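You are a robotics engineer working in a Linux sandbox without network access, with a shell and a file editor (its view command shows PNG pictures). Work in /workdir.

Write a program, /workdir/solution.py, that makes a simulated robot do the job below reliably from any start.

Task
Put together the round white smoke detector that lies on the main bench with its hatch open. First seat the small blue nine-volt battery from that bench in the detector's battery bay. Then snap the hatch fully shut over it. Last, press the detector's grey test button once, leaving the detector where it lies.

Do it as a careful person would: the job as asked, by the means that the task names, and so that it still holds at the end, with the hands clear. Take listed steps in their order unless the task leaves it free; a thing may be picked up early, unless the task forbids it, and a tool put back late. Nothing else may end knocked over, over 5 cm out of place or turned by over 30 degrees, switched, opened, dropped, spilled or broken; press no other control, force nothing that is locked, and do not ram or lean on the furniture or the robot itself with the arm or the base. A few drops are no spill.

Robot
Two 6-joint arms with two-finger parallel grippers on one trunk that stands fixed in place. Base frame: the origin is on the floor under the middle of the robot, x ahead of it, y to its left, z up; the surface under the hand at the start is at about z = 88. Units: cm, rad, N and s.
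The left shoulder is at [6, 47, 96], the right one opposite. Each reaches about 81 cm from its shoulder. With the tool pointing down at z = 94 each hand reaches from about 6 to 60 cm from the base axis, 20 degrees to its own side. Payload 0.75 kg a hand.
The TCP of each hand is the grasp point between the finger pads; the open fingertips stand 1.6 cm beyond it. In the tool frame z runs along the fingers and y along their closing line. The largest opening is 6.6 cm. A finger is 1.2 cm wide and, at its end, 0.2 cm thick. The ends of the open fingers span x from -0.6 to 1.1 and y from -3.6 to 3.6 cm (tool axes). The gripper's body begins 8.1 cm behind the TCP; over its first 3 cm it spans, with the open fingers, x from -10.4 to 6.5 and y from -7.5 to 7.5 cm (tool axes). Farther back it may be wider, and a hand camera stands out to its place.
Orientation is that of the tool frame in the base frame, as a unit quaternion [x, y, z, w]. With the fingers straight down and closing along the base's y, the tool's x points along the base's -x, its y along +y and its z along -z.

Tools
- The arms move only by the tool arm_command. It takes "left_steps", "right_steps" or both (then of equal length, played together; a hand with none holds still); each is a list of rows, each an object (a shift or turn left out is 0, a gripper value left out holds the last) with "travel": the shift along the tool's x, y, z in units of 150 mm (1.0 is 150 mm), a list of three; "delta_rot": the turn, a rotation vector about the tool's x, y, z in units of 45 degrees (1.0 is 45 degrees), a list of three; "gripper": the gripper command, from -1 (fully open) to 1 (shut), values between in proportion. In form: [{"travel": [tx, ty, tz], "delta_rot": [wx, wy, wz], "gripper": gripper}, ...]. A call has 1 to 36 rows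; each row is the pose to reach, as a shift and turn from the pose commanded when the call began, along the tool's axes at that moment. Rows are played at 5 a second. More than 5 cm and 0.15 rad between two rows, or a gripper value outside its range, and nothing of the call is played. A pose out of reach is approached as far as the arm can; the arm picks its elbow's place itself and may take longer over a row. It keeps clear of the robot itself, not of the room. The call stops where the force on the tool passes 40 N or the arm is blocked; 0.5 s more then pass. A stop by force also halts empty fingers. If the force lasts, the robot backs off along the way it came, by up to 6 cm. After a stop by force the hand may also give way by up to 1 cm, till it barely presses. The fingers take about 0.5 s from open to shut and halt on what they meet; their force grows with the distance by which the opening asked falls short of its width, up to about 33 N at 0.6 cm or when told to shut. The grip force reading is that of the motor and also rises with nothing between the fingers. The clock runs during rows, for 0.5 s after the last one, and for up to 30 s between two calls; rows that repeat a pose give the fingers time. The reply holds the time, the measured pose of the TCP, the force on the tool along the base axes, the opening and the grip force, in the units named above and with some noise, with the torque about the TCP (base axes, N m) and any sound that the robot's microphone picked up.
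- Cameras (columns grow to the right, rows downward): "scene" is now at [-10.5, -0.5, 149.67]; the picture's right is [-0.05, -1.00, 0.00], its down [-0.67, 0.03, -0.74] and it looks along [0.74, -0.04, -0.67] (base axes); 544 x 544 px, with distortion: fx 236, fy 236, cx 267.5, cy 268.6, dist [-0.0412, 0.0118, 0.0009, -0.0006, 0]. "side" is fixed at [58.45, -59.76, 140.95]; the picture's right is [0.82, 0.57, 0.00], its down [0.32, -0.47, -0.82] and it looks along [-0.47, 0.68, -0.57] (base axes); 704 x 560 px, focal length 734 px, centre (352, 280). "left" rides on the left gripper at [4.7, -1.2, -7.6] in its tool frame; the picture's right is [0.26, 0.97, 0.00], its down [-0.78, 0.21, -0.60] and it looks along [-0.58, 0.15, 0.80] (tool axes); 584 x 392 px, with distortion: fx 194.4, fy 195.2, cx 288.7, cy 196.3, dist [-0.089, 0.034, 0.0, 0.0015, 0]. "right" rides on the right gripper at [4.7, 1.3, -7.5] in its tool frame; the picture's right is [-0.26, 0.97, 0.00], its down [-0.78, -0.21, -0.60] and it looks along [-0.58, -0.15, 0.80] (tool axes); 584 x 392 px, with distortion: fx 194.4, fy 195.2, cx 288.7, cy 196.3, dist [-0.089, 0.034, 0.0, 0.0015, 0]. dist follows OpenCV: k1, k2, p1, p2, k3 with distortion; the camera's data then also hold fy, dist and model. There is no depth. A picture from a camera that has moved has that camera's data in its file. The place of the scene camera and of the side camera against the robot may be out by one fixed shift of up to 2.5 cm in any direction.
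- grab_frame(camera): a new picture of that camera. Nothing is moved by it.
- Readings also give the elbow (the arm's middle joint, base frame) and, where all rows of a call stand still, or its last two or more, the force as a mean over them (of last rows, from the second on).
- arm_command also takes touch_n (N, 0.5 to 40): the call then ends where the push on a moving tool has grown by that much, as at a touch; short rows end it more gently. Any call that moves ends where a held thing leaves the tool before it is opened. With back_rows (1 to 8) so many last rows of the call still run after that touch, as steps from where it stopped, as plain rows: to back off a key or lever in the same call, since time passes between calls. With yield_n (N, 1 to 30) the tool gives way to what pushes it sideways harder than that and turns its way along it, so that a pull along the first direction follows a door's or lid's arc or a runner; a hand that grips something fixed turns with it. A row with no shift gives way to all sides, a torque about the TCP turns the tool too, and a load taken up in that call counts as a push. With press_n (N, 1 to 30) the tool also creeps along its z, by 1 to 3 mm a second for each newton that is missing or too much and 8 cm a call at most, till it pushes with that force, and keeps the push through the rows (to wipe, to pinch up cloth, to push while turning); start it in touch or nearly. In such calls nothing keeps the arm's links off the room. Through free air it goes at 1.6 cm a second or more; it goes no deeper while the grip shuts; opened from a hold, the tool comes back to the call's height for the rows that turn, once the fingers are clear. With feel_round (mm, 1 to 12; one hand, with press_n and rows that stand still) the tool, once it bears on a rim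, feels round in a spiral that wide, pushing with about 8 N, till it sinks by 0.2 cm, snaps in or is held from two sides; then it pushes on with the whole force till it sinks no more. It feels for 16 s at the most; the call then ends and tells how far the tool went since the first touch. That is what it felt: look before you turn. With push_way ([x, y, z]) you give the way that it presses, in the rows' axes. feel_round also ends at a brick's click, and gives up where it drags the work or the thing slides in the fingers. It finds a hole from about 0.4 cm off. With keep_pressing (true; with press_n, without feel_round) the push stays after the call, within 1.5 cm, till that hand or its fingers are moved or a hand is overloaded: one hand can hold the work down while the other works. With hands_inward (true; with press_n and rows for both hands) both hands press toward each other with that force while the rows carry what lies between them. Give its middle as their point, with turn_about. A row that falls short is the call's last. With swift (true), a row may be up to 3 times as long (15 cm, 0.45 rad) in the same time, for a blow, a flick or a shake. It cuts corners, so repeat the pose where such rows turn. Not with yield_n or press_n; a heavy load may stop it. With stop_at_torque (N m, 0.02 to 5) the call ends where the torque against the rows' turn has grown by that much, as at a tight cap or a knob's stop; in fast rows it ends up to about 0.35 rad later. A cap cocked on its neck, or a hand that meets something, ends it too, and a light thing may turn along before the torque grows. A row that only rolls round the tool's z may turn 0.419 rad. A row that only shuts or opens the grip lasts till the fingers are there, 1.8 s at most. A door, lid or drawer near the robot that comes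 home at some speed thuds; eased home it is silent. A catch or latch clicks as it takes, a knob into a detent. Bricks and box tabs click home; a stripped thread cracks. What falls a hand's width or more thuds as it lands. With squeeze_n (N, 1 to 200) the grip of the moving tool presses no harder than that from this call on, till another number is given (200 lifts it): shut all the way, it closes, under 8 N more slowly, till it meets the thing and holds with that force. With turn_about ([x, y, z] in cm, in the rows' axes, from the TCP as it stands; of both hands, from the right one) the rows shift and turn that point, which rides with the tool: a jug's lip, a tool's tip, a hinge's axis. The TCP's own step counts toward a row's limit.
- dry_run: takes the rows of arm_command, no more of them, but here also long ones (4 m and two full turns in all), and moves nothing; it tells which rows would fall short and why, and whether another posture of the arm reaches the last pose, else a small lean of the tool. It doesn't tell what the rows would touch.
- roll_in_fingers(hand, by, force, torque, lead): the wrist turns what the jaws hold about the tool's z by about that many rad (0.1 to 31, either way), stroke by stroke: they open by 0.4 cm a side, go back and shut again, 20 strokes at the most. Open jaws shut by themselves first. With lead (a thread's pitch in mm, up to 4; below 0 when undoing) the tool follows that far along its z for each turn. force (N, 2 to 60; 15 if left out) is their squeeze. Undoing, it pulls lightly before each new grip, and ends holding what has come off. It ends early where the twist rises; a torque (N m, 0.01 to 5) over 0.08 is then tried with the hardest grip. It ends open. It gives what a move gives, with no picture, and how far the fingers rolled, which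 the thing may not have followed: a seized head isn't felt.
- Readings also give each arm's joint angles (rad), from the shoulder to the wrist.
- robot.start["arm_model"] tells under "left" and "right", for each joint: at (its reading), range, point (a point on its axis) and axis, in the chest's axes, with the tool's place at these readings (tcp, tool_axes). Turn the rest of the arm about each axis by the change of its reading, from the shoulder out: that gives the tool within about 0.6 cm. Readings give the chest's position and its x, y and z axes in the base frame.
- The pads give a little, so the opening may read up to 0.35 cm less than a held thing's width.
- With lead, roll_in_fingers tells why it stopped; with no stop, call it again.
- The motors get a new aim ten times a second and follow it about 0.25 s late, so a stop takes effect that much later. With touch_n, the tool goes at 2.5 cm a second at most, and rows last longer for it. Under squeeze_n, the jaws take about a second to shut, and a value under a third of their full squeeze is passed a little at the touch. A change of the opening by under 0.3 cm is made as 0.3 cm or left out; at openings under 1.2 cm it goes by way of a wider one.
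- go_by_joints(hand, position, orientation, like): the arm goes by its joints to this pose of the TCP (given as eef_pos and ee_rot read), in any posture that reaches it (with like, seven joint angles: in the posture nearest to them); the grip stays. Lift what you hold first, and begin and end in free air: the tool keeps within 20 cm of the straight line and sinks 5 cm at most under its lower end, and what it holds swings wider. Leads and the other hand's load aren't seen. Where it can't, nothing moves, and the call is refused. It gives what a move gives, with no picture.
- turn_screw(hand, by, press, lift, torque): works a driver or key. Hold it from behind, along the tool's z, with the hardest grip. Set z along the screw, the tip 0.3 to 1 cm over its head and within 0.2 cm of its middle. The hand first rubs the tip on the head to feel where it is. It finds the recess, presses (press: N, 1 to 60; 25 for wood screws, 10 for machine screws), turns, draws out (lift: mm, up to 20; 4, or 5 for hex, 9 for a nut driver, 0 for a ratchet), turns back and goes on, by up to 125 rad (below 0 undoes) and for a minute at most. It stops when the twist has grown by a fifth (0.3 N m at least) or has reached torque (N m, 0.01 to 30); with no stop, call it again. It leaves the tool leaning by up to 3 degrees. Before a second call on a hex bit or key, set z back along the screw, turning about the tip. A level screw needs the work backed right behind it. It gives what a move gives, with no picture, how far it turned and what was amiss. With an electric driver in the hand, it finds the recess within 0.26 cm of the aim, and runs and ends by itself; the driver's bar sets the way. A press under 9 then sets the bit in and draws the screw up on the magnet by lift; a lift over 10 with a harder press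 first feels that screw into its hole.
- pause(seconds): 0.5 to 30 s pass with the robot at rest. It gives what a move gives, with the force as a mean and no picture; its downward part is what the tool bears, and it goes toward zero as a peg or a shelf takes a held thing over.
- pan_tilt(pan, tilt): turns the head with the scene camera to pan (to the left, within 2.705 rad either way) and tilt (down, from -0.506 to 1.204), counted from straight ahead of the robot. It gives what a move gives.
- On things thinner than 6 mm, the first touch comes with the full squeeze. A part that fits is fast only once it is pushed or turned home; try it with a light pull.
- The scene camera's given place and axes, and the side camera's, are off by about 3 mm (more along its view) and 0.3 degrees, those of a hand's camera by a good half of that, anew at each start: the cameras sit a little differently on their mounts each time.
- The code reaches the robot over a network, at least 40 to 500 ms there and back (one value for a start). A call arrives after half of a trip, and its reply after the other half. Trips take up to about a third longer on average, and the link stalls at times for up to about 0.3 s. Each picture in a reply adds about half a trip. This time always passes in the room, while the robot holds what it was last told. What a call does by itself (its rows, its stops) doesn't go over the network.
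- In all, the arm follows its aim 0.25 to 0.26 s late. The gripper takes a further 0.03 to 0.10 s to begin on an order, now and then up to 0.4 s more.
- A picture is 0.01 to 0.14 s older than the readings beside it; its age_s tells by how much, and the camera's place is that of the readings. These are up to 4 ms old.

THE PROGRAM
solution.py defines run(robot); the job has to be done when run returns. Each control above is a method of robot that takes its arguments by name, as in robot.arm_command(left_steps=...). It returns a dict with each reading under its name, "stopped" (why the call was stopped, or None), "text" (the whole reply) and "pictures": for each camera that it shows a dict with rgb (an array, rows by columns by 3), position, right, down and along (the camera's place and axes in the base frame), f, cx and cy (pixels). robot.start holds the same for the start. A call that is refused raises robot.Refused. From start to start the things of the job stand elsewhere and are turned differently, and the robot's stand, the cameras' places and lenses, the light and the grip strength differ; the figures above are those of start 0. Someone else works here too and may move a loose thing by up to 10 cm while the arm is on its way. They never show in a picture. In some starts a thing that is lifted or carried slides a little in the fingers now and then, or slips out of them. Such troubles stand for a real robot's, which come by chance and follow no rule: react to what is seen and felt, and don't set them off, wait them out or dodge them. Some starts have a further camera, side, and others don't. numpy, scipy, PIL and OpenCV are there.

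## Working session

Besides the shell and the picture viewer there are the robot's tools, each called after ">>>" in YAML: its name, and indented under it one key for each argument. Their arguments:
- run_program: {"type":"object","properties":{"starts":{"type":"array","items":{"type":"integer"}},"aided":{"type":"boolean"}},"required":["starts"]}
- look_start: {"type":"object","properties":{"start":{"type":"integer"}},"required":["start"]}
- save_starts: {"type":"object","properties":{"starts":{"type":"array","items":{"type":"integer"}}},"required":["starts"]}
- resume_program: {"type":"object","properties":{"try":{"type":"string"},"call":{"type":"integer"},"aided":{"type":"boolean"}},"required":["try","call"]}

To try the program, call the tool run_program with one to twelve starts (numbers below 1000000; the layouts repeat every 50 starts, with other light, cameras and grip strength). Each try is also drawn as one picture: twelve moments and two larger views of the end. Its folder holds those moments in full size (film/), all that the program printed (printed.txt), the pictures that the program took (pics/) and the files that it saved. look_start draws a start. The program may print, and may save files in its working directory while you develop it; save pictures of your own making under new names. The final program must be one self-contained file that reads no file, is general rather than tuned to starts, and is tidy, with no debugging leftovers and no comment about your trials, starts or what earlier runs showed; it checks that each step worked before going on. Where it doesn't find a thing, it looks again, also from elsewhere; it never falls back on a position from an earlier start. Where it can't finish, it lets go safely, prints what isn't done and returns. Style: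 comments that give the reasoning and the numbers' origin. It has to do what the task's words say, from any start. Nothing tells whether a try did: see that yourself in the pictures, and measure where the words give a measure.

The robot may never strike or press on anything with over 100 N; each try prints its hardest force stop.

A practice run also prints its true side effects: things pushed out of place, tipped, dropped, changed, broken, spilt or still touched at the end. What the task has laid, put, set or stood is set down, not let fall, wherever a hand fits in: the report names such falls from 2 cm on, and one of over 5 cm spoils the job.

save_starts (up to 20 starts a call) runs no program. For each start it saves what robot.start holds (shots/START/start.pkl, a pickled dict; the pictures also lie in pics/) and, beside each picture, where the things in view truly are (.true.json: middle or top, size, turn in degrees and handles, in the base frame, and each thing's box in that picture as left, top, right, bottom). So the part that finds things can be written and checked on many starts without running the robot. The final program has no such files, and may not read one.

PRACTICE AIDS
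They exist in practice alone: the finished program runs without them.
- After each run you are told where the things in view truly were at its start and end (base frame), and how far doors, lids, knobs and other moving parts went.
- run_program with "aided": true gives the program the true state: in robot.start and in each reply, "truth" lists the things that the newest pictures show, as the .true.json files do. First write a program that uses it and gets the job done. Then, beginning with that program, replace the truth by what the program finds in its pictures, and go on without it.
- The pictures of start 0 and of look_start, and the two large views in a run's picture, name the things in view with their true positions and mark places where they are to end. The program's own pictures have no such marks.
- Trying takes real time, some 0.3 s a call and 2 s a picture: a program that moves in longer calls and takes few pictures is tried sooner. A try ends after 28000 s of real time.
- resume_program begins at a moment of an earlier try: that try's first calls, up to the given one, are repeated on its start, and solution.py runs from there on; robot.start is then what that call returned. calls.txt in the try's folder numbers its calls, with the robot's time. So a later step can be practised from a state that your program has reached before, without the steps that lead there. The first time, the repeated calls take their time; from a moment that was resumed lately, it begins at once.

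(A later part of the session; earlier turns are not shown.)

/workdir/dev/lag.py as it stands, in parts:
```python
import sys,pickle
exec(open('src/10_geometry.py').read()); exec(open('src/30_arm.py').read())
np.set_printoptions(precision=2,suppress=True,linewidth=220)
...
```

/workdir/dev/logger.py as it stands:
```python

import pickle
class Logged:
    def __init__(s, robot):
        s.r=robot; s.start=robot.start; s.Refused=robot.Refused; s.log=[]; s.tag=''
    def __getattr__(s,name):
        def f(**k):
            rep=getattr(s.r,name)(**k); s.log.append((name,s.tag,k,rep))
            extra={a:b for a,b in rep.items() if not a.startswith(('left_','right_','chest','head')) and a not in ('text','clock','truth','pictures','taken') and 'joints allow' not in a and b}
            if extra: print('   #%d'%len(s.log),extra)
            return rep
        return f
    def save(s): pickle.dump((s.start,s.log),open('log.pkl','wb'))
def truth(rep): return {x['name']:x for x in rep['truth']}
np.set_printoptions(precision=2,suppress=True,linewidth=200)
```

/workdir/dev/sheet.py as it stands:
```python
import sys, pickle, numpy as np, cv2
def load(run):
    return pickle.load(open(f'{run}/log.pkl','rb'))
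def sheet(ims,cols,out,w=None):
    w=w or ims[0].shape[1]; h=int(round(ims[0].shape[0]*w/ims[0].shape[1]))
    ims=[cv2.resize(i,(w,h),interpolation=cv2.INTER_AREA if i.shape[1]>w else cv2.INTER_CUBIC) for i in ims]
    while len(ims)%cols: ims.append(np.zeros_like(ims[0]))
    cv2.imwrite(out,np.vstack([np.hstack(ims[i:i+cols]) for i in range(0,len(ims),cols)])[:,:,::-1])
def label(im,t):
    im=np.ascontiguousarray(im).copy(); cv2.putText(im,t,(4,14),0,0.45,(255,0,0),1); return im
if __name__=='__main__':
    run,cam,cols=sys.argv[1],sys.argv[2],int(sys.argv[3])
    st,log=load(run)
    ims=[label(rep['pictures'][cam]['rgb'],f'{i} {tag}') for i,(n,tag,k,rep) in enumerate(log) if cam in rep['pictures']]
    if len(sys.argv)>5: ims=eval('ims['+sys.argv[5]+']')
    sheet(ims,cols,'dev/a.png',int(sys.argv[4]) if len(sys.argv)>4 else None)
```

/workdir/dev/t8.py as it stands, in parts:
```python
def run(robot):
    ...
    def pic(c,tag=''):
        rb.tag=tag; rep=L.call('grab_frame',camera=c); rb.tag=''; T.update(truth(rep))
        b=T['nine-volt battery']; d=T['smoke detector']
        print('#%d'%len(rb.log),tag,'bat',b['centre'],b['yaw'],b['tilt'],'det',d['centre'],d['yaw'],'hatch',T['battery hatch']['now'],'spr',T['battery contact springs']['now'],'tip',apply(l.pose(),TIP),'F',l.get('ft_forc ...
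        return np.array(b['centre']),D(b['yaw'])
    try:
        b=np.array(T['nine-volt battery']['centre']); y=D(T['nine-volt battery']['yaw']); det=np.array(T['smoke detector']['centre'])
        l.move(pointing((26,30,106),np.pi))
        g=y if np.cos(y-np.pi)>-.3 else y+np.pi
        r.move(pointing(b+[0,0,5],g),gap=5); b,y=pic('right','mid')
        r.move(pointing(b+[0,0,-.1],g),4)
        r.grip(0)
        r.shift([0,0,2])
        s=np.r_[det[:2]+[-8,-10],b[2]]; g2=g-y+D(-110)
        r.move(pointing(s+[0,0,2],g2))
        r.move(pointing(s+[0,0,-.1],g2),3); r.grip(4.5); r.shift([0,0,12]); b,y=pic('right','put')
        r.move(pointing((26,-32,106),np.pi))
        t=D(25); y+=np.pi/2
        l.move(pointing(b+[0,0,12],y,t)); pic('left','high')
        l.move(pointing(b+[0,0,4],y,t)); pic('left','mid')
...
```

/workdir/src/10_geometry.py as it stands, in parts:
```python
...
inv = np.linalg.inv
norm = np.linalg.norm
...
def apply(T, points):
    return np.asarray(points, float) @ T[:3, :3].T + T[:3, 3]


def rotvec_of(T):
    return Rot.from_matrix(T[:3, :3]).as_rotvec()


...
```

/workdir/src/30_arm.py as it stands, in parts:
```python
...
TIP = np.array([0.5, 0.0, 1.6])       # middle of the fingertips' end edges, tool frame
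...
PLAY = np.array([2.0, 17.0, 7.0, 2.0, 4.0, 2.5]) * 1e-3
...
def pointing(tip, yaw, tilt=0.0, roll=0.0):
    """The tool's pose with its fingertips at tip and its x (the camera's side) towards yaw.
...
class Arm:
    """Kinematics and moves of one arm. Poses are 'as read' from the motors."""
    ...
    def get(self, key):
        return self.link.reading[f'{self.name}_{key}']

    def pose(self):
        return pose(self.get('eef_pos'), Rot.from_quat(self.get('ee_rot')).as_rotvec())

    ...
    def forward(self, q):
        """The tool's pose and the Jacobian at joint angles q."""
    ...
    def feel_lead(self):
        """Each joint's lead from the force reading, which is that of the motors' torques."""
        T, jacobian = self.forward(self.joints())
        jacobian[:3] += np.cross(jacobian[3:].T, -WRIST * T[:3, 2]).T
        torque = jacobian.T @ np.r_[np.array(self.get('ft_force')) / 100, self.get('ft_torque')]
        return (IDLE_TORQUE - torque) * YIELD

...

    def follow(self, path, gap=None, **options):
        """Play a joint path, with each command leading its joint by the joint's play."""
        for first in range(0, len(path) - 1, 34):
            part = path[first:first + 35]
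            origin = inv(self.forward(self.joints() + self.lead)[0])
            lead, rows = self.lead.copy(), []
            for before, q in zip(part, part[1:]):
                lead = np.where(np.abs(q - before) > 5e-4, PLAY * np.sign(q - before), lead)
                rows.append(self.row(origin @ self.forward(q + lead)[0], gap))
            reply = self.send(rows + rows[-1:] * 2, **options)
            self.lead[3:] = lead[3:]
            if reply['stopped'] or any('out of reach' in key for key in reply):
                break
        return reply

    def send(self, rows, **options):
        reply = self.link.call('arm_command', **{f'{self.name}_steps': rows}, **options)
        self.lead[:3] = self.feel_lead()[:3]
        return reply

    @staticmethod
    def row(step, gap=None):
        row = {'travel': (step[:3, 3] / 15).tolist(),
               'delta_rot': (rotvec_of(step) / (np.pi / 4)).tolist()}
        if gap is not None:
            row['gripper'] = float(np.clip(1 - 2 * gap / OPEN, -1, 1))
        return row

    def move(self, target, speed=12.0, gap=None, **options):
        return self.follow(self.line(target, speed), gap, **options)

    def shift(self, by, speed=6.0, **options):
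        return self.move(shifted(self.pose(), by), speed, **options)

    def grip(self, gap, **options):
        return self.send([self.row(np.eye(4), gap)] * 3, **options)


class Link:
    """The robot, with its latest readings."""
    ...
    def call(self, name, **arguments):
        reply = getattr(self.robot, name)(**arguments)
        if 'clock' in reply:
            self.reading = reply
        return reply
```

View /workdir/runs/008_start14/film.png

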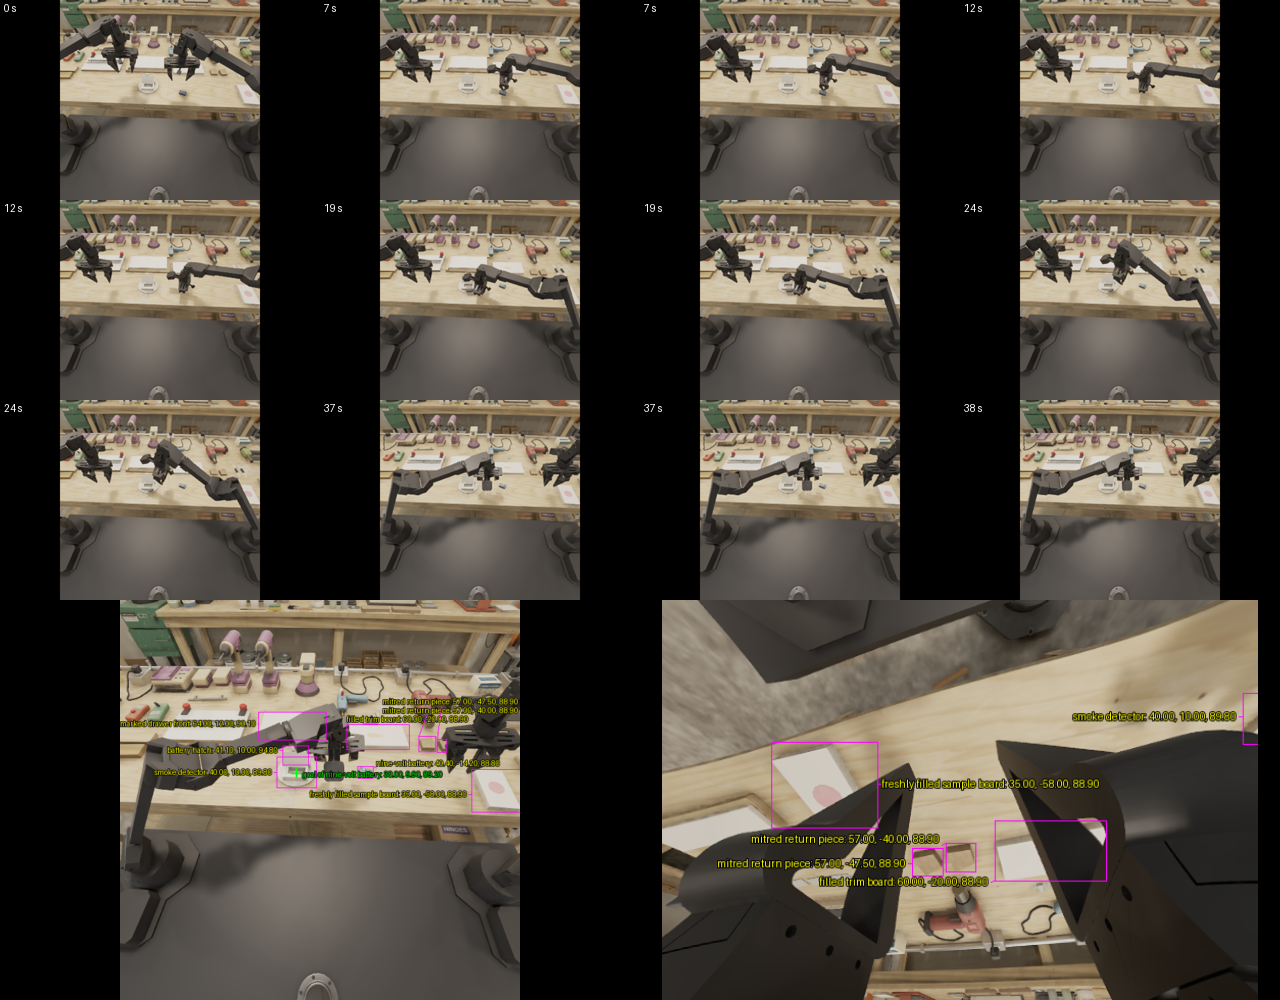

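```bash
cd /workdir && python3 - <<'EOF'
s=open('src/30_arm.py').read()
a=s.index("    def follow("); b=s.index("    def send(")
s=s[:a]+'''    def follow(self, path, gap=None, **options):
        """Play a joint path, with each command leading its joint by the joint's play."""
        lead = self.lead.copy()
        poses = [self.forward(path[0] + lead)[0]]
        for before, q in zip(path, path[1:]):
            lead = np.where(np.abs(q - before) > 5e-4, PLAY * np.sign(q - before), lead)
            last = poses[-1]
            step = inv(last) @ self.forward(q + lead)[0]
            # A row may take 5 cm and 0.15 rad at the most.
            parts = int(max(norm(step[:3, 3]) / 4.5, norm(rotvec_of(step)) / 0.14)) + 1
            poses += [last @ pose(step[:3, 3] * s, rotvec_of(step) * s)
                      for s in np.arange(1, parts + 1) / parts]
        self.lead[3:] = lead[3:]
        for first in range(0, len(poses) - 1, 34):
            origin = inv(poses[first])
            rows = [self.row(origin @ T, gap) for T in poses[first + 1:first + 35]]
            # Repeating the last row lets the arm arrive and gives a mean of the force.
            reply = self.send(rows + rows[-1:] * 2, **options)
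            if reply['stopped']:
                break
        return reply

'''+s[b:]
open('src/30_arm.py','w').write(s)
s=open('dev/t8.py').read()
s=s.replace("""        r.move(pointing(b+[0,0,5],g),gap=5); b,y=pic('right','mid')
        r.move(pointing(b+[0,0,-.1],g),4)
""","""        while True:
            g=y if np.cos(y-np.pi)>-.5 else y+np.pi
            r.move(pointing(b+[0,0,5],g),gap=5); b0=b
            r.move(pointing(b+[0,0,.1],g),4);  b,y=pic('right','at')
            if norm(b-b0)<.5: break
            r.shift([0,0,5])
""")
open('dev/t8.py','w').write(s)
EOF
cat src/10_geometry.py src/30_arm.py dev/logger.py dev/t8.py > solution.py
```

```text
(no output)
```

>>> run_program:
  starts: [14]
  aided: true

```text
start 14: the program ran to its end; ended at 89 s after 53 calls; force stops 0; side effects: none; picture: runs/009_start14/film.png
truly, at the start (base frame, cm): nine-volt battery middle [34.3, -13.9, 88.8], turned -110.0 degrees; detector battery bay top [38.0, 9.9, 89.2], turned -90.0 degrees; battery hatch middle [41.1, 10.0, 94.8], turned to 105.0 degrees (shut 0.0, open 105.0); detector test button middle [43.0, 11.0, 92.2], slid to -0.0 (shut 0.0, open 0.4); battery contact springs middle [38.0, 7.5, 90.2], slid to -0.0 (shut 0.0, open 0.5); smoke detector middle [40.0, 10.0, 89.8], turned -90.0 degrees; filled trim board middle [60.0, -20.0, 88.9], turned -88.0 degrees; marked drawer front middle [64.0, 12.0, 90.1], turned -90.0 degrees
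truly, at the end (base frame, cm): nine-volt battery middle [38.0, 9.4, 91.1], turned -90.0 degrees; detector battery bay top [38.0, 9.9, 89.2], turned -90.0 degrees; battery hatch middle [41.1, 10.0, 94.8], turned to 105.0 degrees (shut 0.0, open 105.0); detector test button middle [43.0, 11.0, 92.2], slid to -0.0 (shut 0.0, open 0.4); smoke detector middle [40.0, 10.0, 89.8], turned -90.0 degrees; marked drawer front middle [64.0, 12.0, 90.1], turned -90.0 degrees; freshly filled sample board middle [35.0, -58.0, 88.9], turned -93.0 degrees; mitred return piece middle [57.0, -40.0, 88.9], turned -90.0 degrees; filled trim board middle [60.0, -20.0, 88.9], turned -88.0 degrees; mitred return piece middle [57.0, -47.5, 88.9], turned -85.0 degrees
truly, parts that move: battery hatch turns from 0 (shut) to 105 (open) degrees: 105 at the start, 105 to 105 on the way, 105 at the end; detector test button slides from 0 (shut) to 4 (open) mm: -0 at the start, -0 to -0 on the way, -0 at the end; battery contact springs slides from 0 (shut) to 5 (open) mm: -0 at the start, -0 to 2.6 on the way, -0 at the end
6, 4.8, 2.4] gap 6.6 4.49
#24 shut bat [32.7, 0.8, 88.9] -109.0 0 det [40.0, 10.0, 89.8] -90.0 hatch 105.0 spr -0.0 tip [32.55  0.31 89.02] F [1.6, -4.2, 6.2] gap 4.76 4.49
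#26 lifted bat [32.6, 0.8, 93.4] -109.0 1 det [40.0, 10.0, 89.8] -90.0 hatch 105.0 spr -0.0 tip [32.46  0.39 93.52] F [0.5, 2.3, -9.8] gap 4.76 4.49
#27 a bat [32.6, 0.8, 93.4] -109.0 0 det [40.0, 10.0, 89.8] -90.0 hatch 105.0 spr -0.0 tip [32.46  0.39 93.52] F [0.5, 2.3, -9.8] gap 4.76 4.49
#29 b bat [35.6, 9.6, 93.4] -90.0 5 det [40.0, 10.0, 89.8] -90.0 hatch 105.0 spr -0.0 tip [35.44  9.16 93.73] F [6.0, -12.8, -2.7] gap 4.73 4.49
#31 c bat [36.8, 9.8, 93.4] -89.0 5 det [40.0, 10.0, 89.8] -90.0 hatch 105.0 spr -0.0 tip [36.68  9.37 93.68] F [-9.2, 14.5, -2.2] gap 4.73 4.49
#33 d bat [38.0, 9.6, 93.0] -90.0 5 det [40.0, 10.0, 89.8] -90.0 hatch 105.0 spr -0.0 tip [37.87  9.21 93.31] F [-10.0, 14.9, -2.5] gap 4.73 4.49
#35 e bat [38.1, 9.6, 92.7] -91.0 5 det [40.0, 10.0, 89.8] -90.0 hatch 105.0 spr -0.0 tip [37.96  9.17 93.01] F [-2.6, 2.8, 1.8] gap 4.73 4.49
#37  bat [37.9, 9.7, 92.6] -90.0 5 det [40.0, 10.0, 89.8] -90.0 hatch 105.0 spr -0.0 tip [37.76  9.26 92.87] F [-6.0, 10.9, -0.7] gap 4.73 4.49
#38 f bat [37.9, 9.7, 92.6] -90.0 5 det [40.0, 10.0, 89.8] -90.0 hatch 105.0 spr -0.0 tip [37.76  9.26 92.87] F [-6.0, 10.9, -0.7] gap 4.73 4.49
#40 g bat [38.0, 9.5, 92.4] -90.0 5 det [40.0, 10.0, 89.8] -90.0 hatch 105.0 spr -0.0 tip [37.88  9.12 92.66] F [-7.7, 13.4, -1.1] gap 4.73 4.49
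#42 h bat [38.1, 9.5, 92.2] -90.0 5 det [40.0, 10.0, 89.8] -90.0 hatch 105.0 spr -0.0 tip [37.96  9.04 92.43] F [-1.9, 2.3, 3.0] gap 4.73 4.49
#44 h bat [38.1, 9.5, 92.1] -90.0 2 det [40.0, 10.0, 89.8] -90.0 hatch 105.0 spr 0.03 tip [38.02  9.01 92.34] F [4.6, -10.4, 12.3] gap 4.73 4.49
#46 i bat [38.1, 9.2, 92.1] -90.0 2 det [40.0, 10.0, 89.8] -90.0 hatch 105.0 spr 0.25 tip [38.04  8.8  92.32] F [7.7, -13.0, 12.8] gap 4.73 4.49
#47  bat [38.1, 9.3, 92.1] -90.0 2 det [40.0, 10.0, 89.8] -90.0 hatch 105.0 spr 0.23 tip [38.04  8.8  92.32] F [7.7, -13.0, 12.8] gap 4.73 4.49
#49 released bat [38.0, 9.1, 91.1] -90.0 30 det [40.0, 10.0, 89.8] -90.0 hatch 105.0 spr -0.0 tip [38.07  8.9  92.35] F [1.4, -0.1, 0.7] gap 5.33 4.49
#51 up bat [38.0, 9.4, 91.1] -90.0 28 det [40.0, 10.0, 89.8] -90.0 hatch 105.0 spr -0.0 tip [37.64  9.36 94.11] F [-0.4, 0.9, -9.5] gap 5.33 4.49
#53 shut bat [38.0, 9.4, 91.1] -90.0 28 det [40.0, 10.0, 89.8] -90.0 hatch 105.0 spr -0.0 tip [37.62  9.15 94.49] F [1.2, -3.0, -6.6] gap 0.0 4.49
```

```bash
cd /workdir && head -12 runs/009_start14/printed.txt | cut -c1-200; python3 dev/sheet.py runs/009_start14 left 3 584 "2:" ; cp dev/a.png dev/b.png;  python3 - <<'EOF'
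import sys; sys.path.insert(0,'dev')
from sheet import *
st,log=load('runs/009_start14')
ims=[rep['pictures']['side']['rgb'] for n,t,k,rep in log if 'side' in rep['pictures']]
sheet(ims,3,'dev/c.png')
EOF
```

```text
#4 at bat [34.3, -13.9, 88.8] -110.0 0 det [40.0, 10.0, 89.8] -90.0 hatch 105.0 spr -0.0 tip [ 25.84  30.19 106.07] F [6.8, -6.8, 3.8] gap 6.6 5.01
#11 put bat [32.5, 0.2, 88.8] -109.0 0 det [40.0, 10.0, 89.8] -90.0 hatch 105.0 spr -0.0 tip [ 25.8   30.25 106.06] F [3.7, -4.4, 0.0] gap 6.6 4.49
#15 high bat [32.5, 0.2, 88.8] -109.0 0 det [40.0, 10.0, 89.8] -90.0 hatch 105.0 spr -0.0 tip [ 32.71  -0.15 100.13] F [-7.9, 20.7, -7.7] gap 6.6 4.49
#17 mid bat [32.5, 0.2, 88.8] -109.0 0 det [40.0, 10.0, 89.8] -90.0 hatch 105.0 spr -0.0 tip [32.4   0.31 93.13] F [1.4, -4.9, 6.8] gap 6.6 4.49
#19 low bat [32.5, 0.2, 88.8] -109.0 0 det [40.0, 10.0, 89.8] -90.0 hatch 105.0 spr -0.0 tip [32.59  0.1  90.01] F [0.6, -4.3, 5.8] gap 6.6 4.49
#21 at bat [32.5, 0.2, 88.8] -109.0 0 det [40.0, 10.0, 89.8] -90.0 hatch 105.0 spr -0.0 tip [32.52  0.3  89.07] F [-2.6, 4.8, 2.4] gap 6.6 4.49
#22  bat [32.5, 0.2, 88.8] -109.0 0 det [40.0, 10.0, 89.8] -90.0 hatch 105.0 spr -0.0 tip [32.52  0.3  89.07] F [-2.6, 4.8, 2.4] gap 6.6 4.49
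#24 shut bat [32.7, 0.8, 88.9] -109.0 0 det [40.0, 10.0, 89.8] -90.0 hatch 105.0 spr -0.0 tip [32.55  0.31 89.02] F [1.6, -4.2, 6.2] gap 4.76 4.49
#26 lifted bat [32.6, 0.8, 93.4] -109.0 1 det [40.0, 10.0, 89.8] -90.0 hatch 105.0 spr -0.0 tip [32.46  0.39 93.52] F [0.5, 2.3, -9.8] gap 4.76 4.49
#27 a bat [32.6, 0.8, 93.4] -109.0 0 det [40.0, 10.0, 89.8] -90.0 hatch 105.0 spr -0.0 tip [32.46  0.39 93.52] F [0.5, 2.3, -9.8] gap 4.76 4.49
#29 b bat [35.6, 9.6, 93.4] -90.0 5 det [40.0, 10.0, 89.8] -90.0 hatch 105.0 spr -0.0 tip [35.44  9.16 93.73] F [6.0, -12.8, -2.7] gap 4.73 4.49
#31 c bat [36.8, 9.8, 93.4] -89.0 5 det [40.0, 10.0, 89.8] -90.0 hatch 105.0 spr -0.0 tip [36.68  9.37 93.68] F [-9.2, 14.5, -2.2] gap 4.73 4.49
```

View /workdir/dev/b.png

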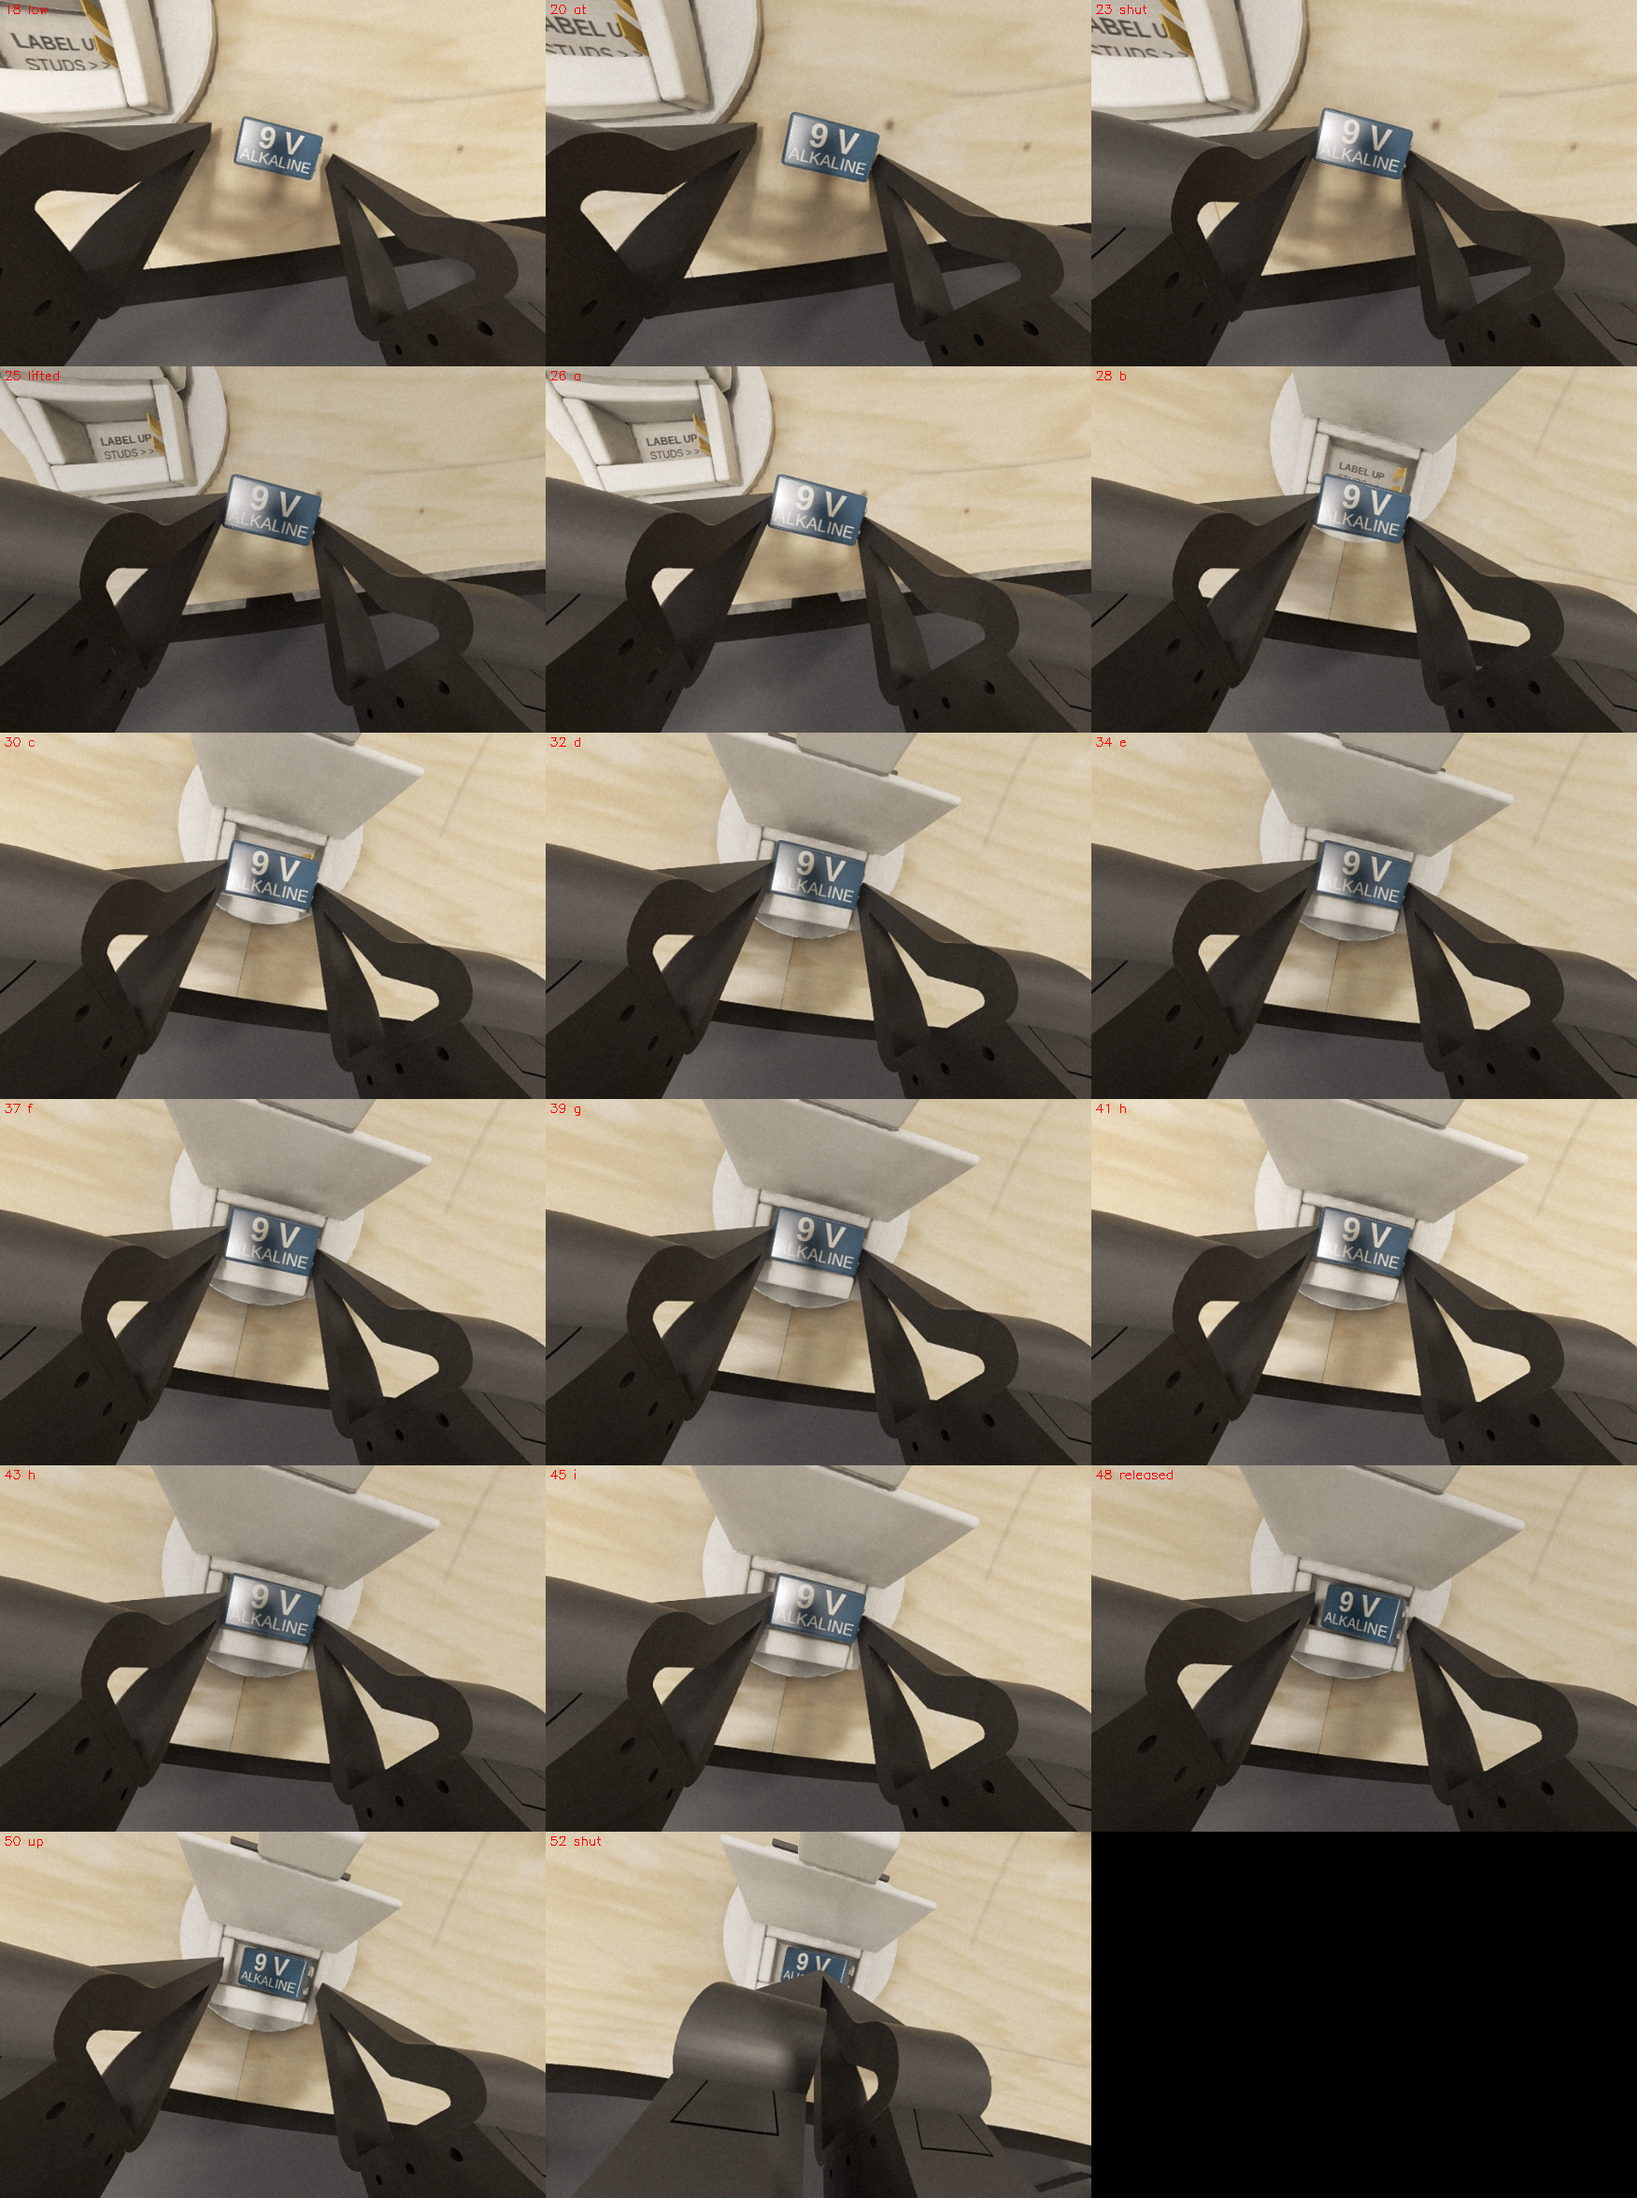

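```bash
cd /workdir && tail -4 runs/009_start14/calls.txt | cut -c1-200; cat > dev/t10.py <<'EOF'

def run(robot):
    print(list(robot.start.keys()))
    rb=Logged(robot); L=Link(rb); A={h:Arm(L,h) for h in ('left','right')}; l,r=A['left'],A['right']; D=np.radians
    l.grip(0)
    T=truth(robot.start)
    def pic(c,tag=''):
        rb.tag=tag
        if c: T.update(truth(L.call('grab_frame',camera=c)))
        else: T.update(truth(L.reading))
        rb.tag=''
        b=T['nine-volt battery']; d=T['smoke detector']
        print('#%d'%len(rb.log),tag,'bat',b['centre'],b['yaw'],b['tilt'],'det',d['centre'],d['yaw'],'hatch',T['battery hatch']['now'],'spr',T['battery contact springs']['now'],'tip',apply(l.pose(),TIP),'F',l.get('ft_force'),'gap',l.get('finger_gap'))
        return np.array(b['centre']),D(b['yaw'])
    try:
        off=np.array([-.1,-.5,.3])  # read minus true
        t=D(20)
        p=np.array([38,8.4,92.8])+off
        l.move(pointing(p+[0,0,.7],0,t),4); pic('left','over')
        for i in range(11):
            l.move(pointing(p+[0,.06*i,-.22*i],0,t),3); pic('side' if i%3 else 'left','push')
        l.shift([-1,0,4]); l.grip(5); pic('left','after')
    finally:
        rb.save()
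EOF
cat src/10_geometry.py src/30_arm.py dev/logger.py dev/t10.py > solution.py
```

```text
50 85.0 s arm_command
51 85.5 s grab_frame
52 87.7 s arm_command
53 88.2 s grab_frame
```

>>> resume_program:
  try: "009_start14"
  call: 52
  aided: true

```text
start 14: the program ran to its end; ended at 123 s after 28 calls; force stops 0; side effects: none; picture: runs/010_start14/film.png
truly, at the start (base frame, cm): nine-volt battery middle [34.3, -13.9, 88.8], turned -110.0 degrees; detector battery bay top [38.0, 9.9, 89.2], turned -90.0 degrees; battery hatch middle [41.1, 10.0, 94.8], turned to 105.0 degrees (shut 0.0, open 105.0); detector test button middle [43.0, 11.0, 92.2], slid to -0.0 (shut 0.0, open 0.4); battery contact springs middle [38.0, 7.5, 90.2], slid to -0.0 (shut 0.0, open 0.5); smoke detector middle [40.0, 10.0, 89.8], turned -90.0 degrees; filled trim board middle [60.0, -20.0, 88.9], turned -88.0 degrees; marked drawer front middle [64.0, 12.0, 90.1], turned -90.0 degrees
truly, at the end (base frame, cm): nine-volt battery middle [37.8, 10.2, 90.0], turned -90.0 degrees; detector battery bay top [37.9, 10.0, 89.2], turned -90.0 degrees; battery hatch middle [41.0, 10.1, 94.8], turned to 105.0 degrees (shut 0.0, open 105.0); detector test button middle [42.9, 11.1, 92.2], slid to -0.0 (shut 0.0, open 0.4); battery contact springs middle [37.9, 7.5, 90.2], slid to 0.08 (shut 0.0, open 0.5); smoke detector middle [39.9, 10.1, 89.8], turned -90.0 degrees; marked drawer front middle [64.0, 12.0, 90.1], turned -90.0 degrees; freshly filled sample board middle [35.0, -58.0, 88.9], turned -93.0 degrees; mitred return piece middle [57.0, -40.0, 88.9], turned -90.0 degrees; filled trim board middle [60.0, -20.0, 88.9], turned -88.0 degrees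; mitred return piece middle [57.0, -47.5, 88.9], turned -85.0 degrees
truly, parts that move: battery hatch turns from 0 (shut) to 105 (open) degrees: 105 at the start, 105 to 105 on the way, 105 at the end; detector test button slides from 0 (shut) to 4 (open) mm: -0 at the start, -0 to -0 on the way, -0 at the end; battery contact springs slides from 0 (shut) to 5 (open) mm: -0 at the start, -0 to 2.6 on the way, 0.8 at the end
['stopped', 'text', 'clock', 'left_eef_pos', 'left_ee_rot', 'left_ft_force', 'left_mean force', 'left_ft_torque', 'left_finger_gap', 'left_gripper_force', 'left_joint angles', 'left_elbow', 'right_eef_pos', 'right_ee_rot', 'right_ft_force', 'right_mean force', 'right_ft_torque', 'right_finger_gap', 'right_gripper_force', 'right_joint angles', 'right_elbow', "left joints allow a turn about the tool's z of", 'chest position', 'chest axes', 'head pan, tilt', 'truth', 'pictures', 'arm_model']
#3 over bat [38.0, 9.4, 91.1] -90.0 28 det [40.0, 10.0, 89.8] -90.0 hatch 105.0 spr -0.0 tip [37.81  7.97 93.8 ] F [-11.5, 17.1, -4.9] gap 0.0
#5 push bat [38.0, 9.5, 91.0] -90.0 27 det [40.0, 10.0, 89.8] -90.0 hatch 105.0 spr 0.07 tip [38.05  7.88 93.1 ] F [-4.0, 4.0, 2.2] gap 0.0
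#7 push bat [37.9, 10.0, 90.0] -90.0 0 det [40.0, 10.0, 89.8] -90.0 hatch 105.0 spr 0.08 tip [37.87  8.   92.73] F [10.4, -16.4, 0.8] gap 0.0
#9 push bat [37.9, 10.0, 90.0] -90.0 0 det [40.0, 10.0, 89.8] -90.0 hatch 105.0 spr 0.08 tip [37.82  8.03 92.57] F [11.2, -18.7, 0.9] gap 0.0
#11 push bat [37.9, 10.0, 90.0] -90.0 0 det [40.0, 10.0, 89.8] -90.0 hatch 105.0 spr 0.08 tip [37.76  8.13 92.42] F [11.2, -18.2, 0.1] gap 0.0
#13 push bat [37.9, 10.0, 90.0] -90.0 0 det [40.0, 10.0, 89.8] -90.0 hatch 105.0 spr 0.08 tip [37.96  8.27 92.23] F [1.1, -2.9, 5.6] gap 0.0
#15 push bat [37.9, 10.0, 90.0] -90.0 0 det [40.0, 10.0, 89.8] -90.0 hatch 105.0 spr 0.08 tip [37.9   8.34 91.99] F [0.7, -1.5, 5.3] gap 0.0
#17 push bat [37.9, 10.0, 90.0] -90.0 0 det [40.0, 10.0, 89.8] -90.0 hatch 105.0 spr 0.08 tip [37.83  8.27 91.54] F [4.0, -5.1, 5.4] gap 0.0
#19 push bat [37.9, 10.0, 90.0] -90.0 0 det [40.0, 10.0, 89.8] -90.0 hatch 105.0 spr 0.08 tip [37.84  8.32 91.49] F [-5.6, 7.3, -0.3] gap 0.0
#21 push bat [37.9, 10.0, 90.0] -90.0 0 det [40.0, 10.0, 89.8] -90.0 hatch 105.0 spr 0.08 tip [37.97  8.45 91.31] F [-1.8, 1.2, 5.0] gap 0.0
#23 push bat [38.0, 10.0, 90.0] -90.0 0 det [40.0, 10.0, 89.8] -90.0 hatch 105.0 spr 0.09 tip [38.    8.45 91.32] F [10.7, -16.8, 1.8] gap 0.0
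#25 push bat [37.9, 10.1, 90.0] -90.0 0 det [40.0, 10.1, 89.8] -90.0 hatch 105.0 spr 0.08 tip [37.93  8.49 91.31] F [-2.7, 5.8, 4.9] gap 0.0
#28 after bat [37.8, 10.2, 90.0] -90.0 0 det [39.9, 10.1, 89.8] -90.0 hatch 105.0 spr 0.08 tip [36.76  8.32 95.34] F [2.3, -1.6, -7.1] gap 4.97
```

```bash
cd /workdir && tail -3 runs/010_start14/calls.txt; python3 - <<'EOF'
s=open('src/30_arm.py').read()
s=s.replace("""        torque = jacobian.T @ np.r_[np.array(self.get('ft_force')) / 100, self.get('ft_torque')]""","""        force = self.link.reading.get(f'{self.name}_mean force', self.get('ft_force'))
        torque = jacobian.T @ np.r_[np.array(force) / 100, self.get('ft_torque')]""")
open('src/30_arm.py','w').write(s)
s=open('dev/t10.py').read()
a=s.index("        off="); b=s.index("    finally")
s=s[:a]+"""        off=np.array([-.1,-.3,.3])  # read minus true
        t=D(0); piv=np.array([40.2,10.1,91.7])+off
        l.move(pointing(piv+[-4,0,10],0,D(15))); pic('left','front')
        l.move(pointing(piv+[4,0,9],0,t)); pic('left','above');pic('side')
        l.move(pointing(piv+[4,0,5.3],0,t),4); pic('left','behind');pic('side')
        for a in range(120,10,-10):
            rr=np.interp(a,[10,90,120],[4.8,5.5,6.2])
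            l.move(pointing(piv+[-rr*np.cos(D(a)),0,rr*np.sin(D(a))],0,t),3); pic('side' if a%30 else 'left','a%d'%a)
        for i in range(10):
            l.move(pointing(piv+[-4.7,0,1.0-.25*i],0,t),3); pic('side' if i==9 else None,'press')
        l.shift([0,0,4]); l.grip(5); pic('left','after')
"""+s[b:]
s=s.replace("    print(list(robot.start.keys()))\n","")
open('dev/t11.py','w').write(s)
EOF
cat src/10_geometry.py src/30_arm.py dev/logger.py dev/t11.py > solution.py; python3 - <<'EOF'
import pickle
st,log=pickle.load(open('/workdir/runs/010_start14/log.pkl','rb'))
print(log[5][3]['text'])
print({k:v for k,v in log[5][3].items() if 'force' in k})
EOF
```

```text
78 120.4 s arm_command
79 122.3 s arm_command
80 122.8 s grab_frame
clock: 96.2
left_eef_pos: [36.86, 8.0, 94.07]
left_ee_rot: [0.985, -0.001, 0.172, -0.002]
left_ft_force: [10.4, -16.4, 0.8]
left_mean force: [10.18, -15.66, 1.21]
left_ft_torque: [0.34, 0.08, 0.06]
left_finger_gap: 0.0
left_gripper_force: 25.9
left_joint angles: [1.018, 0.398, 0.0, 1.459, -0.33, 1.122, -2.007]
left_elbow: [14.99, 32.41, 121.31]
right_eef_pos: [25.71, -32.55, 107.51]
right_ee_rot: [0.005, 1.0, 0.016, 0.006]
right_ft_force: [1.1, 2.2, 0.4]
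right_mean force: [1.46, 0.64, 0.04]
right_ft_torque: [0.04, 0.01, 0.0]
right_finger_gap: 4.49
right_gripper_force: 0.0
right_joint angles: [0.616, -0.398, 0.0, 1.918, 0.021, 1.592, 0.627]
right_elbow: [1.0, -50.52, 126.0]
left joints allow a turn about the tool's z of: [1.047, -5.061]
chest position: [0.01, 0.01, 96.01]
chest axes: [[1.0, 0.0, 0.0], [0.0, 1.0, 0.0], [0.0, 0.0, 1.0]]
head pan, tilt: [0.045, 0.965]
{'left_ft_force': [10.4, -16.4, 0.8], 'left_mean force': [10.18, -15.66, 1.21], 'left_gripper_force': 25.9, 'right_ft_force': [1.1, 2.2, 0.4], 'right_mean force': [1.46, 0.64, 0.04], 'right_gripper_force': 0.0}
```

>>> resume_program:
  try: "010_start14"
  call: 79
  aided: true

```text
start 14: the program ran to its end; ended at 187 s after 45 calls; force stops 0; side effects: none; picture: runs/011_start14/film.png
truly, at the start (base frame, cm): nine-volt battery middle [34.3, -13.9, 88.8], turned -110.0 degrees; detector battery bay top [38.0, 9.9, 89.2], turned -90.0 degrees; battery hatch middle [41.1, 10.0, 94.8], turned to 105.0 degrees (shut 0.0, open 105.0); detector test button middle [43.0, 11.0, 92.2], slid to -0.0 (shut 0.0, open 0.4); battery contact springs middle [38.0, 7.5, 90.2], slid to -0.0 (shut 0.0, open 0.5); smoke detector middle [40.0, 10.0, 89.8], turned -90.0 degrees; filled trim board middle [60.0, -20.0, 88.9], turned -88.0 degrees; marked drawer front middle [64.0, 12.0, 90.1], turned -90.0 degrees
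truly, at the end (base frame, cm): detector battery bay top [38.0, 9.8, 89.2], turned -90.0 degrees; battery hatch middle [37.0, 10.0, 91.6], turned to -0.0 degrees (shut 0.0, open 105.0); detector test button middle [43.0, 10.9, 92.2], slid to -0.0 (shut 0.0, open 0.4); smoke detector middle [40.0, 9.9, 89.8], turned -90.0 degrees; marked drawer front middle [64.0, 12.0, 90.1], turned -90.0 degrees; freshly filled sample board middle [35.0, -58.0, 88.9], turned -93.0 degrees; mitred return piece middle [57.0, -40.0, 88.9], turned -90.0 degrees; mitred return piece middle [57.0, -47.5, 88.9], turned -85.0 degrees; filled trim board middle [60.0, -20.0, 88.9], turned -88.0 degrees
truly, parts that move: battery hatch turns from 0 (shut) to 105 (open) degrees: 105 at the start, -0 to 105 on the way, -0 at the end; detector test button slides from 0 (shut) to 4 (open) mm: -0 at the start, -0 to -0 on the way, -0 at the end; battery contact springs slides from 0 (shut) to 5 (open) mm: -0 at the start, -0 to 0.8 on the way, 0.8 at the end; glue gun switch turns from -25 (shut) to 25 (open) degrees: -25 at the start, -25 to -25 on the way, -25 at the end
] -90.0 hatch 67.8 spr 0.08 tip [39.08  9.81 97.12] F [18.6, -19.6, 5.3] gap 0.0
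#21 a70 bat [37.8, 10.2, 90.0] -90.0 0 det [39.9, 10.1, 89.8] -90.0 hatch 58.2 spr 0.08 tip [38.18  9.93 96.79] F [18.0, -18.5, 4.7] gap 0.0
#23 a60 bat [37.8, 10.2, 90.0] -90.0 0 det [39.9, 10.1, 89.8] -90.0 hatch 50.5 spr 0.08 tip [37.52  9.88 96.4 ] F [15.7, -17.6, 4.7] gap 0.0
#25 a50 bat [37.8, 10.2, 90.0] -90.0 0 det [39.9, 10.1, 89.8] -90.0 hatch 38.8 spr 0.08 tip [36.6   9.71 95.68] F [14.4, -17.0, 3.4] gap 0.0
#27 a40 bat [37.8, 10.2, 90.0] -90.0 0 det [39.9, 10.1, 89.8] -90.0 hatch 31.5 spr 0.08 tip [36.19  9.81 95.06] F [14.6, -16.8, 2.9] gap 0.0
#29 a30 bat [37.8, 10.2, 90.0] -90.0 0 det [39.9, 10.1, 89.8] -90.0 hatch 22.9 spr 0.08 tip [35.81  9.79 94.24] F [15.2, -18.4, 3.2] gap 0.0
#31 a20 bat [37.8, 10.2, 90.0] -90.0 0 det [39.9, 10.1, 89.8] -90.0 hatch 14.3 spr 0.08 tip [35.44  9.85 93.51] F [14.2, -17.5, 1.9] gap 0.0
#32 press bat [37.8, 10.2, 90.0] -90.0 0 det [39.9, 10.1, 89.8] -90.0 hatch 10.0 spr 0.08 tip [35.39  9.79 93.05] F [1.6, -3.1, 6.3] gap 0.0
#33 press bat [37.8, 10.2, 90.0] -90.0 0 det [39.9, 10.1, 89.8] -90.0 hatch 3.4 spr 0.08 tip [35.35  9.97 92.41] F [-7.4, 7.7, -0.4] gap 0.0
#34 press bat [37.9, 10.1, 90.0] -90.0 0 det [39.9, 10.1, 89.8] -90.0 hatch 3.6 spr 0.08 tip [35.46  9.88 92.46] F [11.5, -14.7, -0.2] gap 0.0
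#35 press bat [37.9, 10.1, 90.0] -90.0 0 det [39.9, 10.1, 89.8] -90.0 hatch 2.8 spr 0.08 tip [35.39  9.81 92.35] F [-0.7, 2.5, 4.5] gap 0.0
#36 press bat [37.9, 10.1, 90.0] -90.0 0 det [39.9, 10.1, 89.8] -90.0 hatch 2.6 spr 0.08 tip [35.4   9.79 92.33] F [3.7, -4.6, 10.2] gap 0.0
#37 press bat [37.9, 10.1, 90.0] -90.0 0 det [39.9, 10.0, 89.8] -90.0 hatch 2.2 spr 0.08 tip [35.43  9.75 92.29] F [3.0, -6.1, 11.5] gap 0.0
   #38 {'heard': 'click'}
#38 press bat [38.0, 9.9, 90.0] -90.0 0 det [40.1, 9.9, 89.8] -90.0 hatch -0.0 spr 0.08 tip [35.62  9.59 92.05] F [7.6, -9.4, 13.9] gap 0.0
#39 press bat [38.0, 9.9, 90.0] -90.0 0 det [40.1, 9.9, 89.8] -90.0 hatch -0.0 spr 0.08 tip [35.62  9.59 92.07] F [3.2, -2.0, 7.3] gap 0.0
#40 press bat [38.0, 9.9, 90.0] -90.0 0 det [40.1, 9.9, 89.8] -90.0 hatch -0.0 spr 0.08 tip [35.6   9.6  92.07] F [3.7, -3.5, 8.0] gap 0.0
#42 press bat [38.0, 9.9, 90.0] -90.0 0 det [40.0, 9.9, 89.8] -90.0 hatch -0.0 spr 0.08 tip [35.6   9.6  92.06] F [-0.2, 1.5, 13.9] gap 0.0
#45 after bat [37.9, 10.0, 90.0] -90.0 0 det [40.0, 9.9, 89.8] -90.0 hatch -0.0 spr 0.08 tip [35.31  9.72 96.52] F [4.0, -4.8, -3.5] gap 4.98
```

```bash
cd /workdir && head -12 runs/011_start14/printed.txt | cut -c1-200; python3 dev/sheet.py runs/011_start14 left 3 584  ; cp dev/a.png dev/b.png;  python3 - <<'EOF'
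import sys; sys.path.insert(0,'dev')
from sheet import *
st,log=load('runs/011_start14')
ims=[label(rep['pictures']['side']['rgb'],t) for n,t,k,rep in log if 'side' in rep['pictures']]
sheet(ims[::2],3,'dev/c.png',560)
EOF
```

```text
#3 front bat [37.8, 10.2, 90.0] -90.0 0 det [39.9, 10.1, 89.8] -90.0 hatch 105.0 spr 0.08 tip [ 36.02  10.09 102.01] F [-3.1, 2.6, -10.4] gap 0.0
#5 above bat [37.8, 10.2, 90.0] -90.0 0 det [39.9, 10.1, 89.8] -90.0 hatch 105.0 spr 0.08 tip [ 44.35   9.84 100.82] F [-25.0, 23.1, -13.6] gap 0.0
#6  bat [37.8, 10.2, 90.0] -90.0 0 det [39.9, 10.1, 89.8] -90.0 hatch 105.0 spr 0.08 tip [ 44.35   9.84 100.82] F [-25.0, 23.1, -13.6] gap 0.0
#8 behind bat [37.8, 10.2, 90.0] -90.0 0 det [39.9, 10.1, 89.8] -90.0 hatch 105.0 spr 0.08 tip [44.29  9.71 97.33] F [23.9, -23.0, 7.7] gap 0.0
#9  bat [37.8, 10.2, 90.0] -90.0 0 det [39.9, 10.1, 89.8] -90.0 hatch 105.0 spr 0.08 tip [44.29  9.71 97.33] F [23.9, -23.0, 7.7] gap 0.0
#11 a120 bat [37.8, 10.2, 90.0] -90.0 0 det [39.9, 10.1, 89.8] -90.0 hatch 102.7 spr 0.08 tip [43.1   9.84 97.08] F [23.1, -21.7, 6.3] gap 0.0
#13 a110 bat [37.8, 10.2, 90.0] -90.0 0 det [39.9, 10.1, 89.8] -90.0 hatch 93.7 spr 0.08 tip [42.04  9.79 97.3 ] F [21.6, -20.9, 6.9] gap 0.0
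#15 a100 bat [37.8, 10.2, 90.0] -90.0 0 det [39.9, 10.1, 89.8] -90.0 hatch 85.5 spr 0.08 tip [41.09  9.83 97.26] F [20.0, -21.0, 5.8] gap 0.0
#17 a90 bat [37.8, 10.2, 90.0] -90.0 0 det [39.9, 10.1, 89.8] -90.0 hatch 76.2 spr 0.08 tip [40.    9.83 97.23] F [19.3, -19.7, 5.3] gap 0.0
#19 a80 bat [37.8, 10.2, 90.0] -90.0 0 det [39.9, 10.1, 89.8] -90.0 hatch 67.8 spr 0.08 tip [39.08  9.81 97.12] F [18.6, -19.6, 5.3] gap 0.0
#21 a70 bat [37.8, 10.2, 90.0] -90.0 0 det [39.9, 10.1, 89.8] -90.0 hatch 58.2 spr 0.08 tip [38.18  9.93 96.79] F [18.0, -18.5, 4.7] gap 0.0
#23 a60 bat [37.8, 10.2, 90.0] -90.0 0 det [39.9, 10.1, 89.8] -90.0 hatch 50.5 spr 0.08 tip [37.52  9.88 96.4 ] F [15.7, -17.6, 4.7] gap 0.0
```

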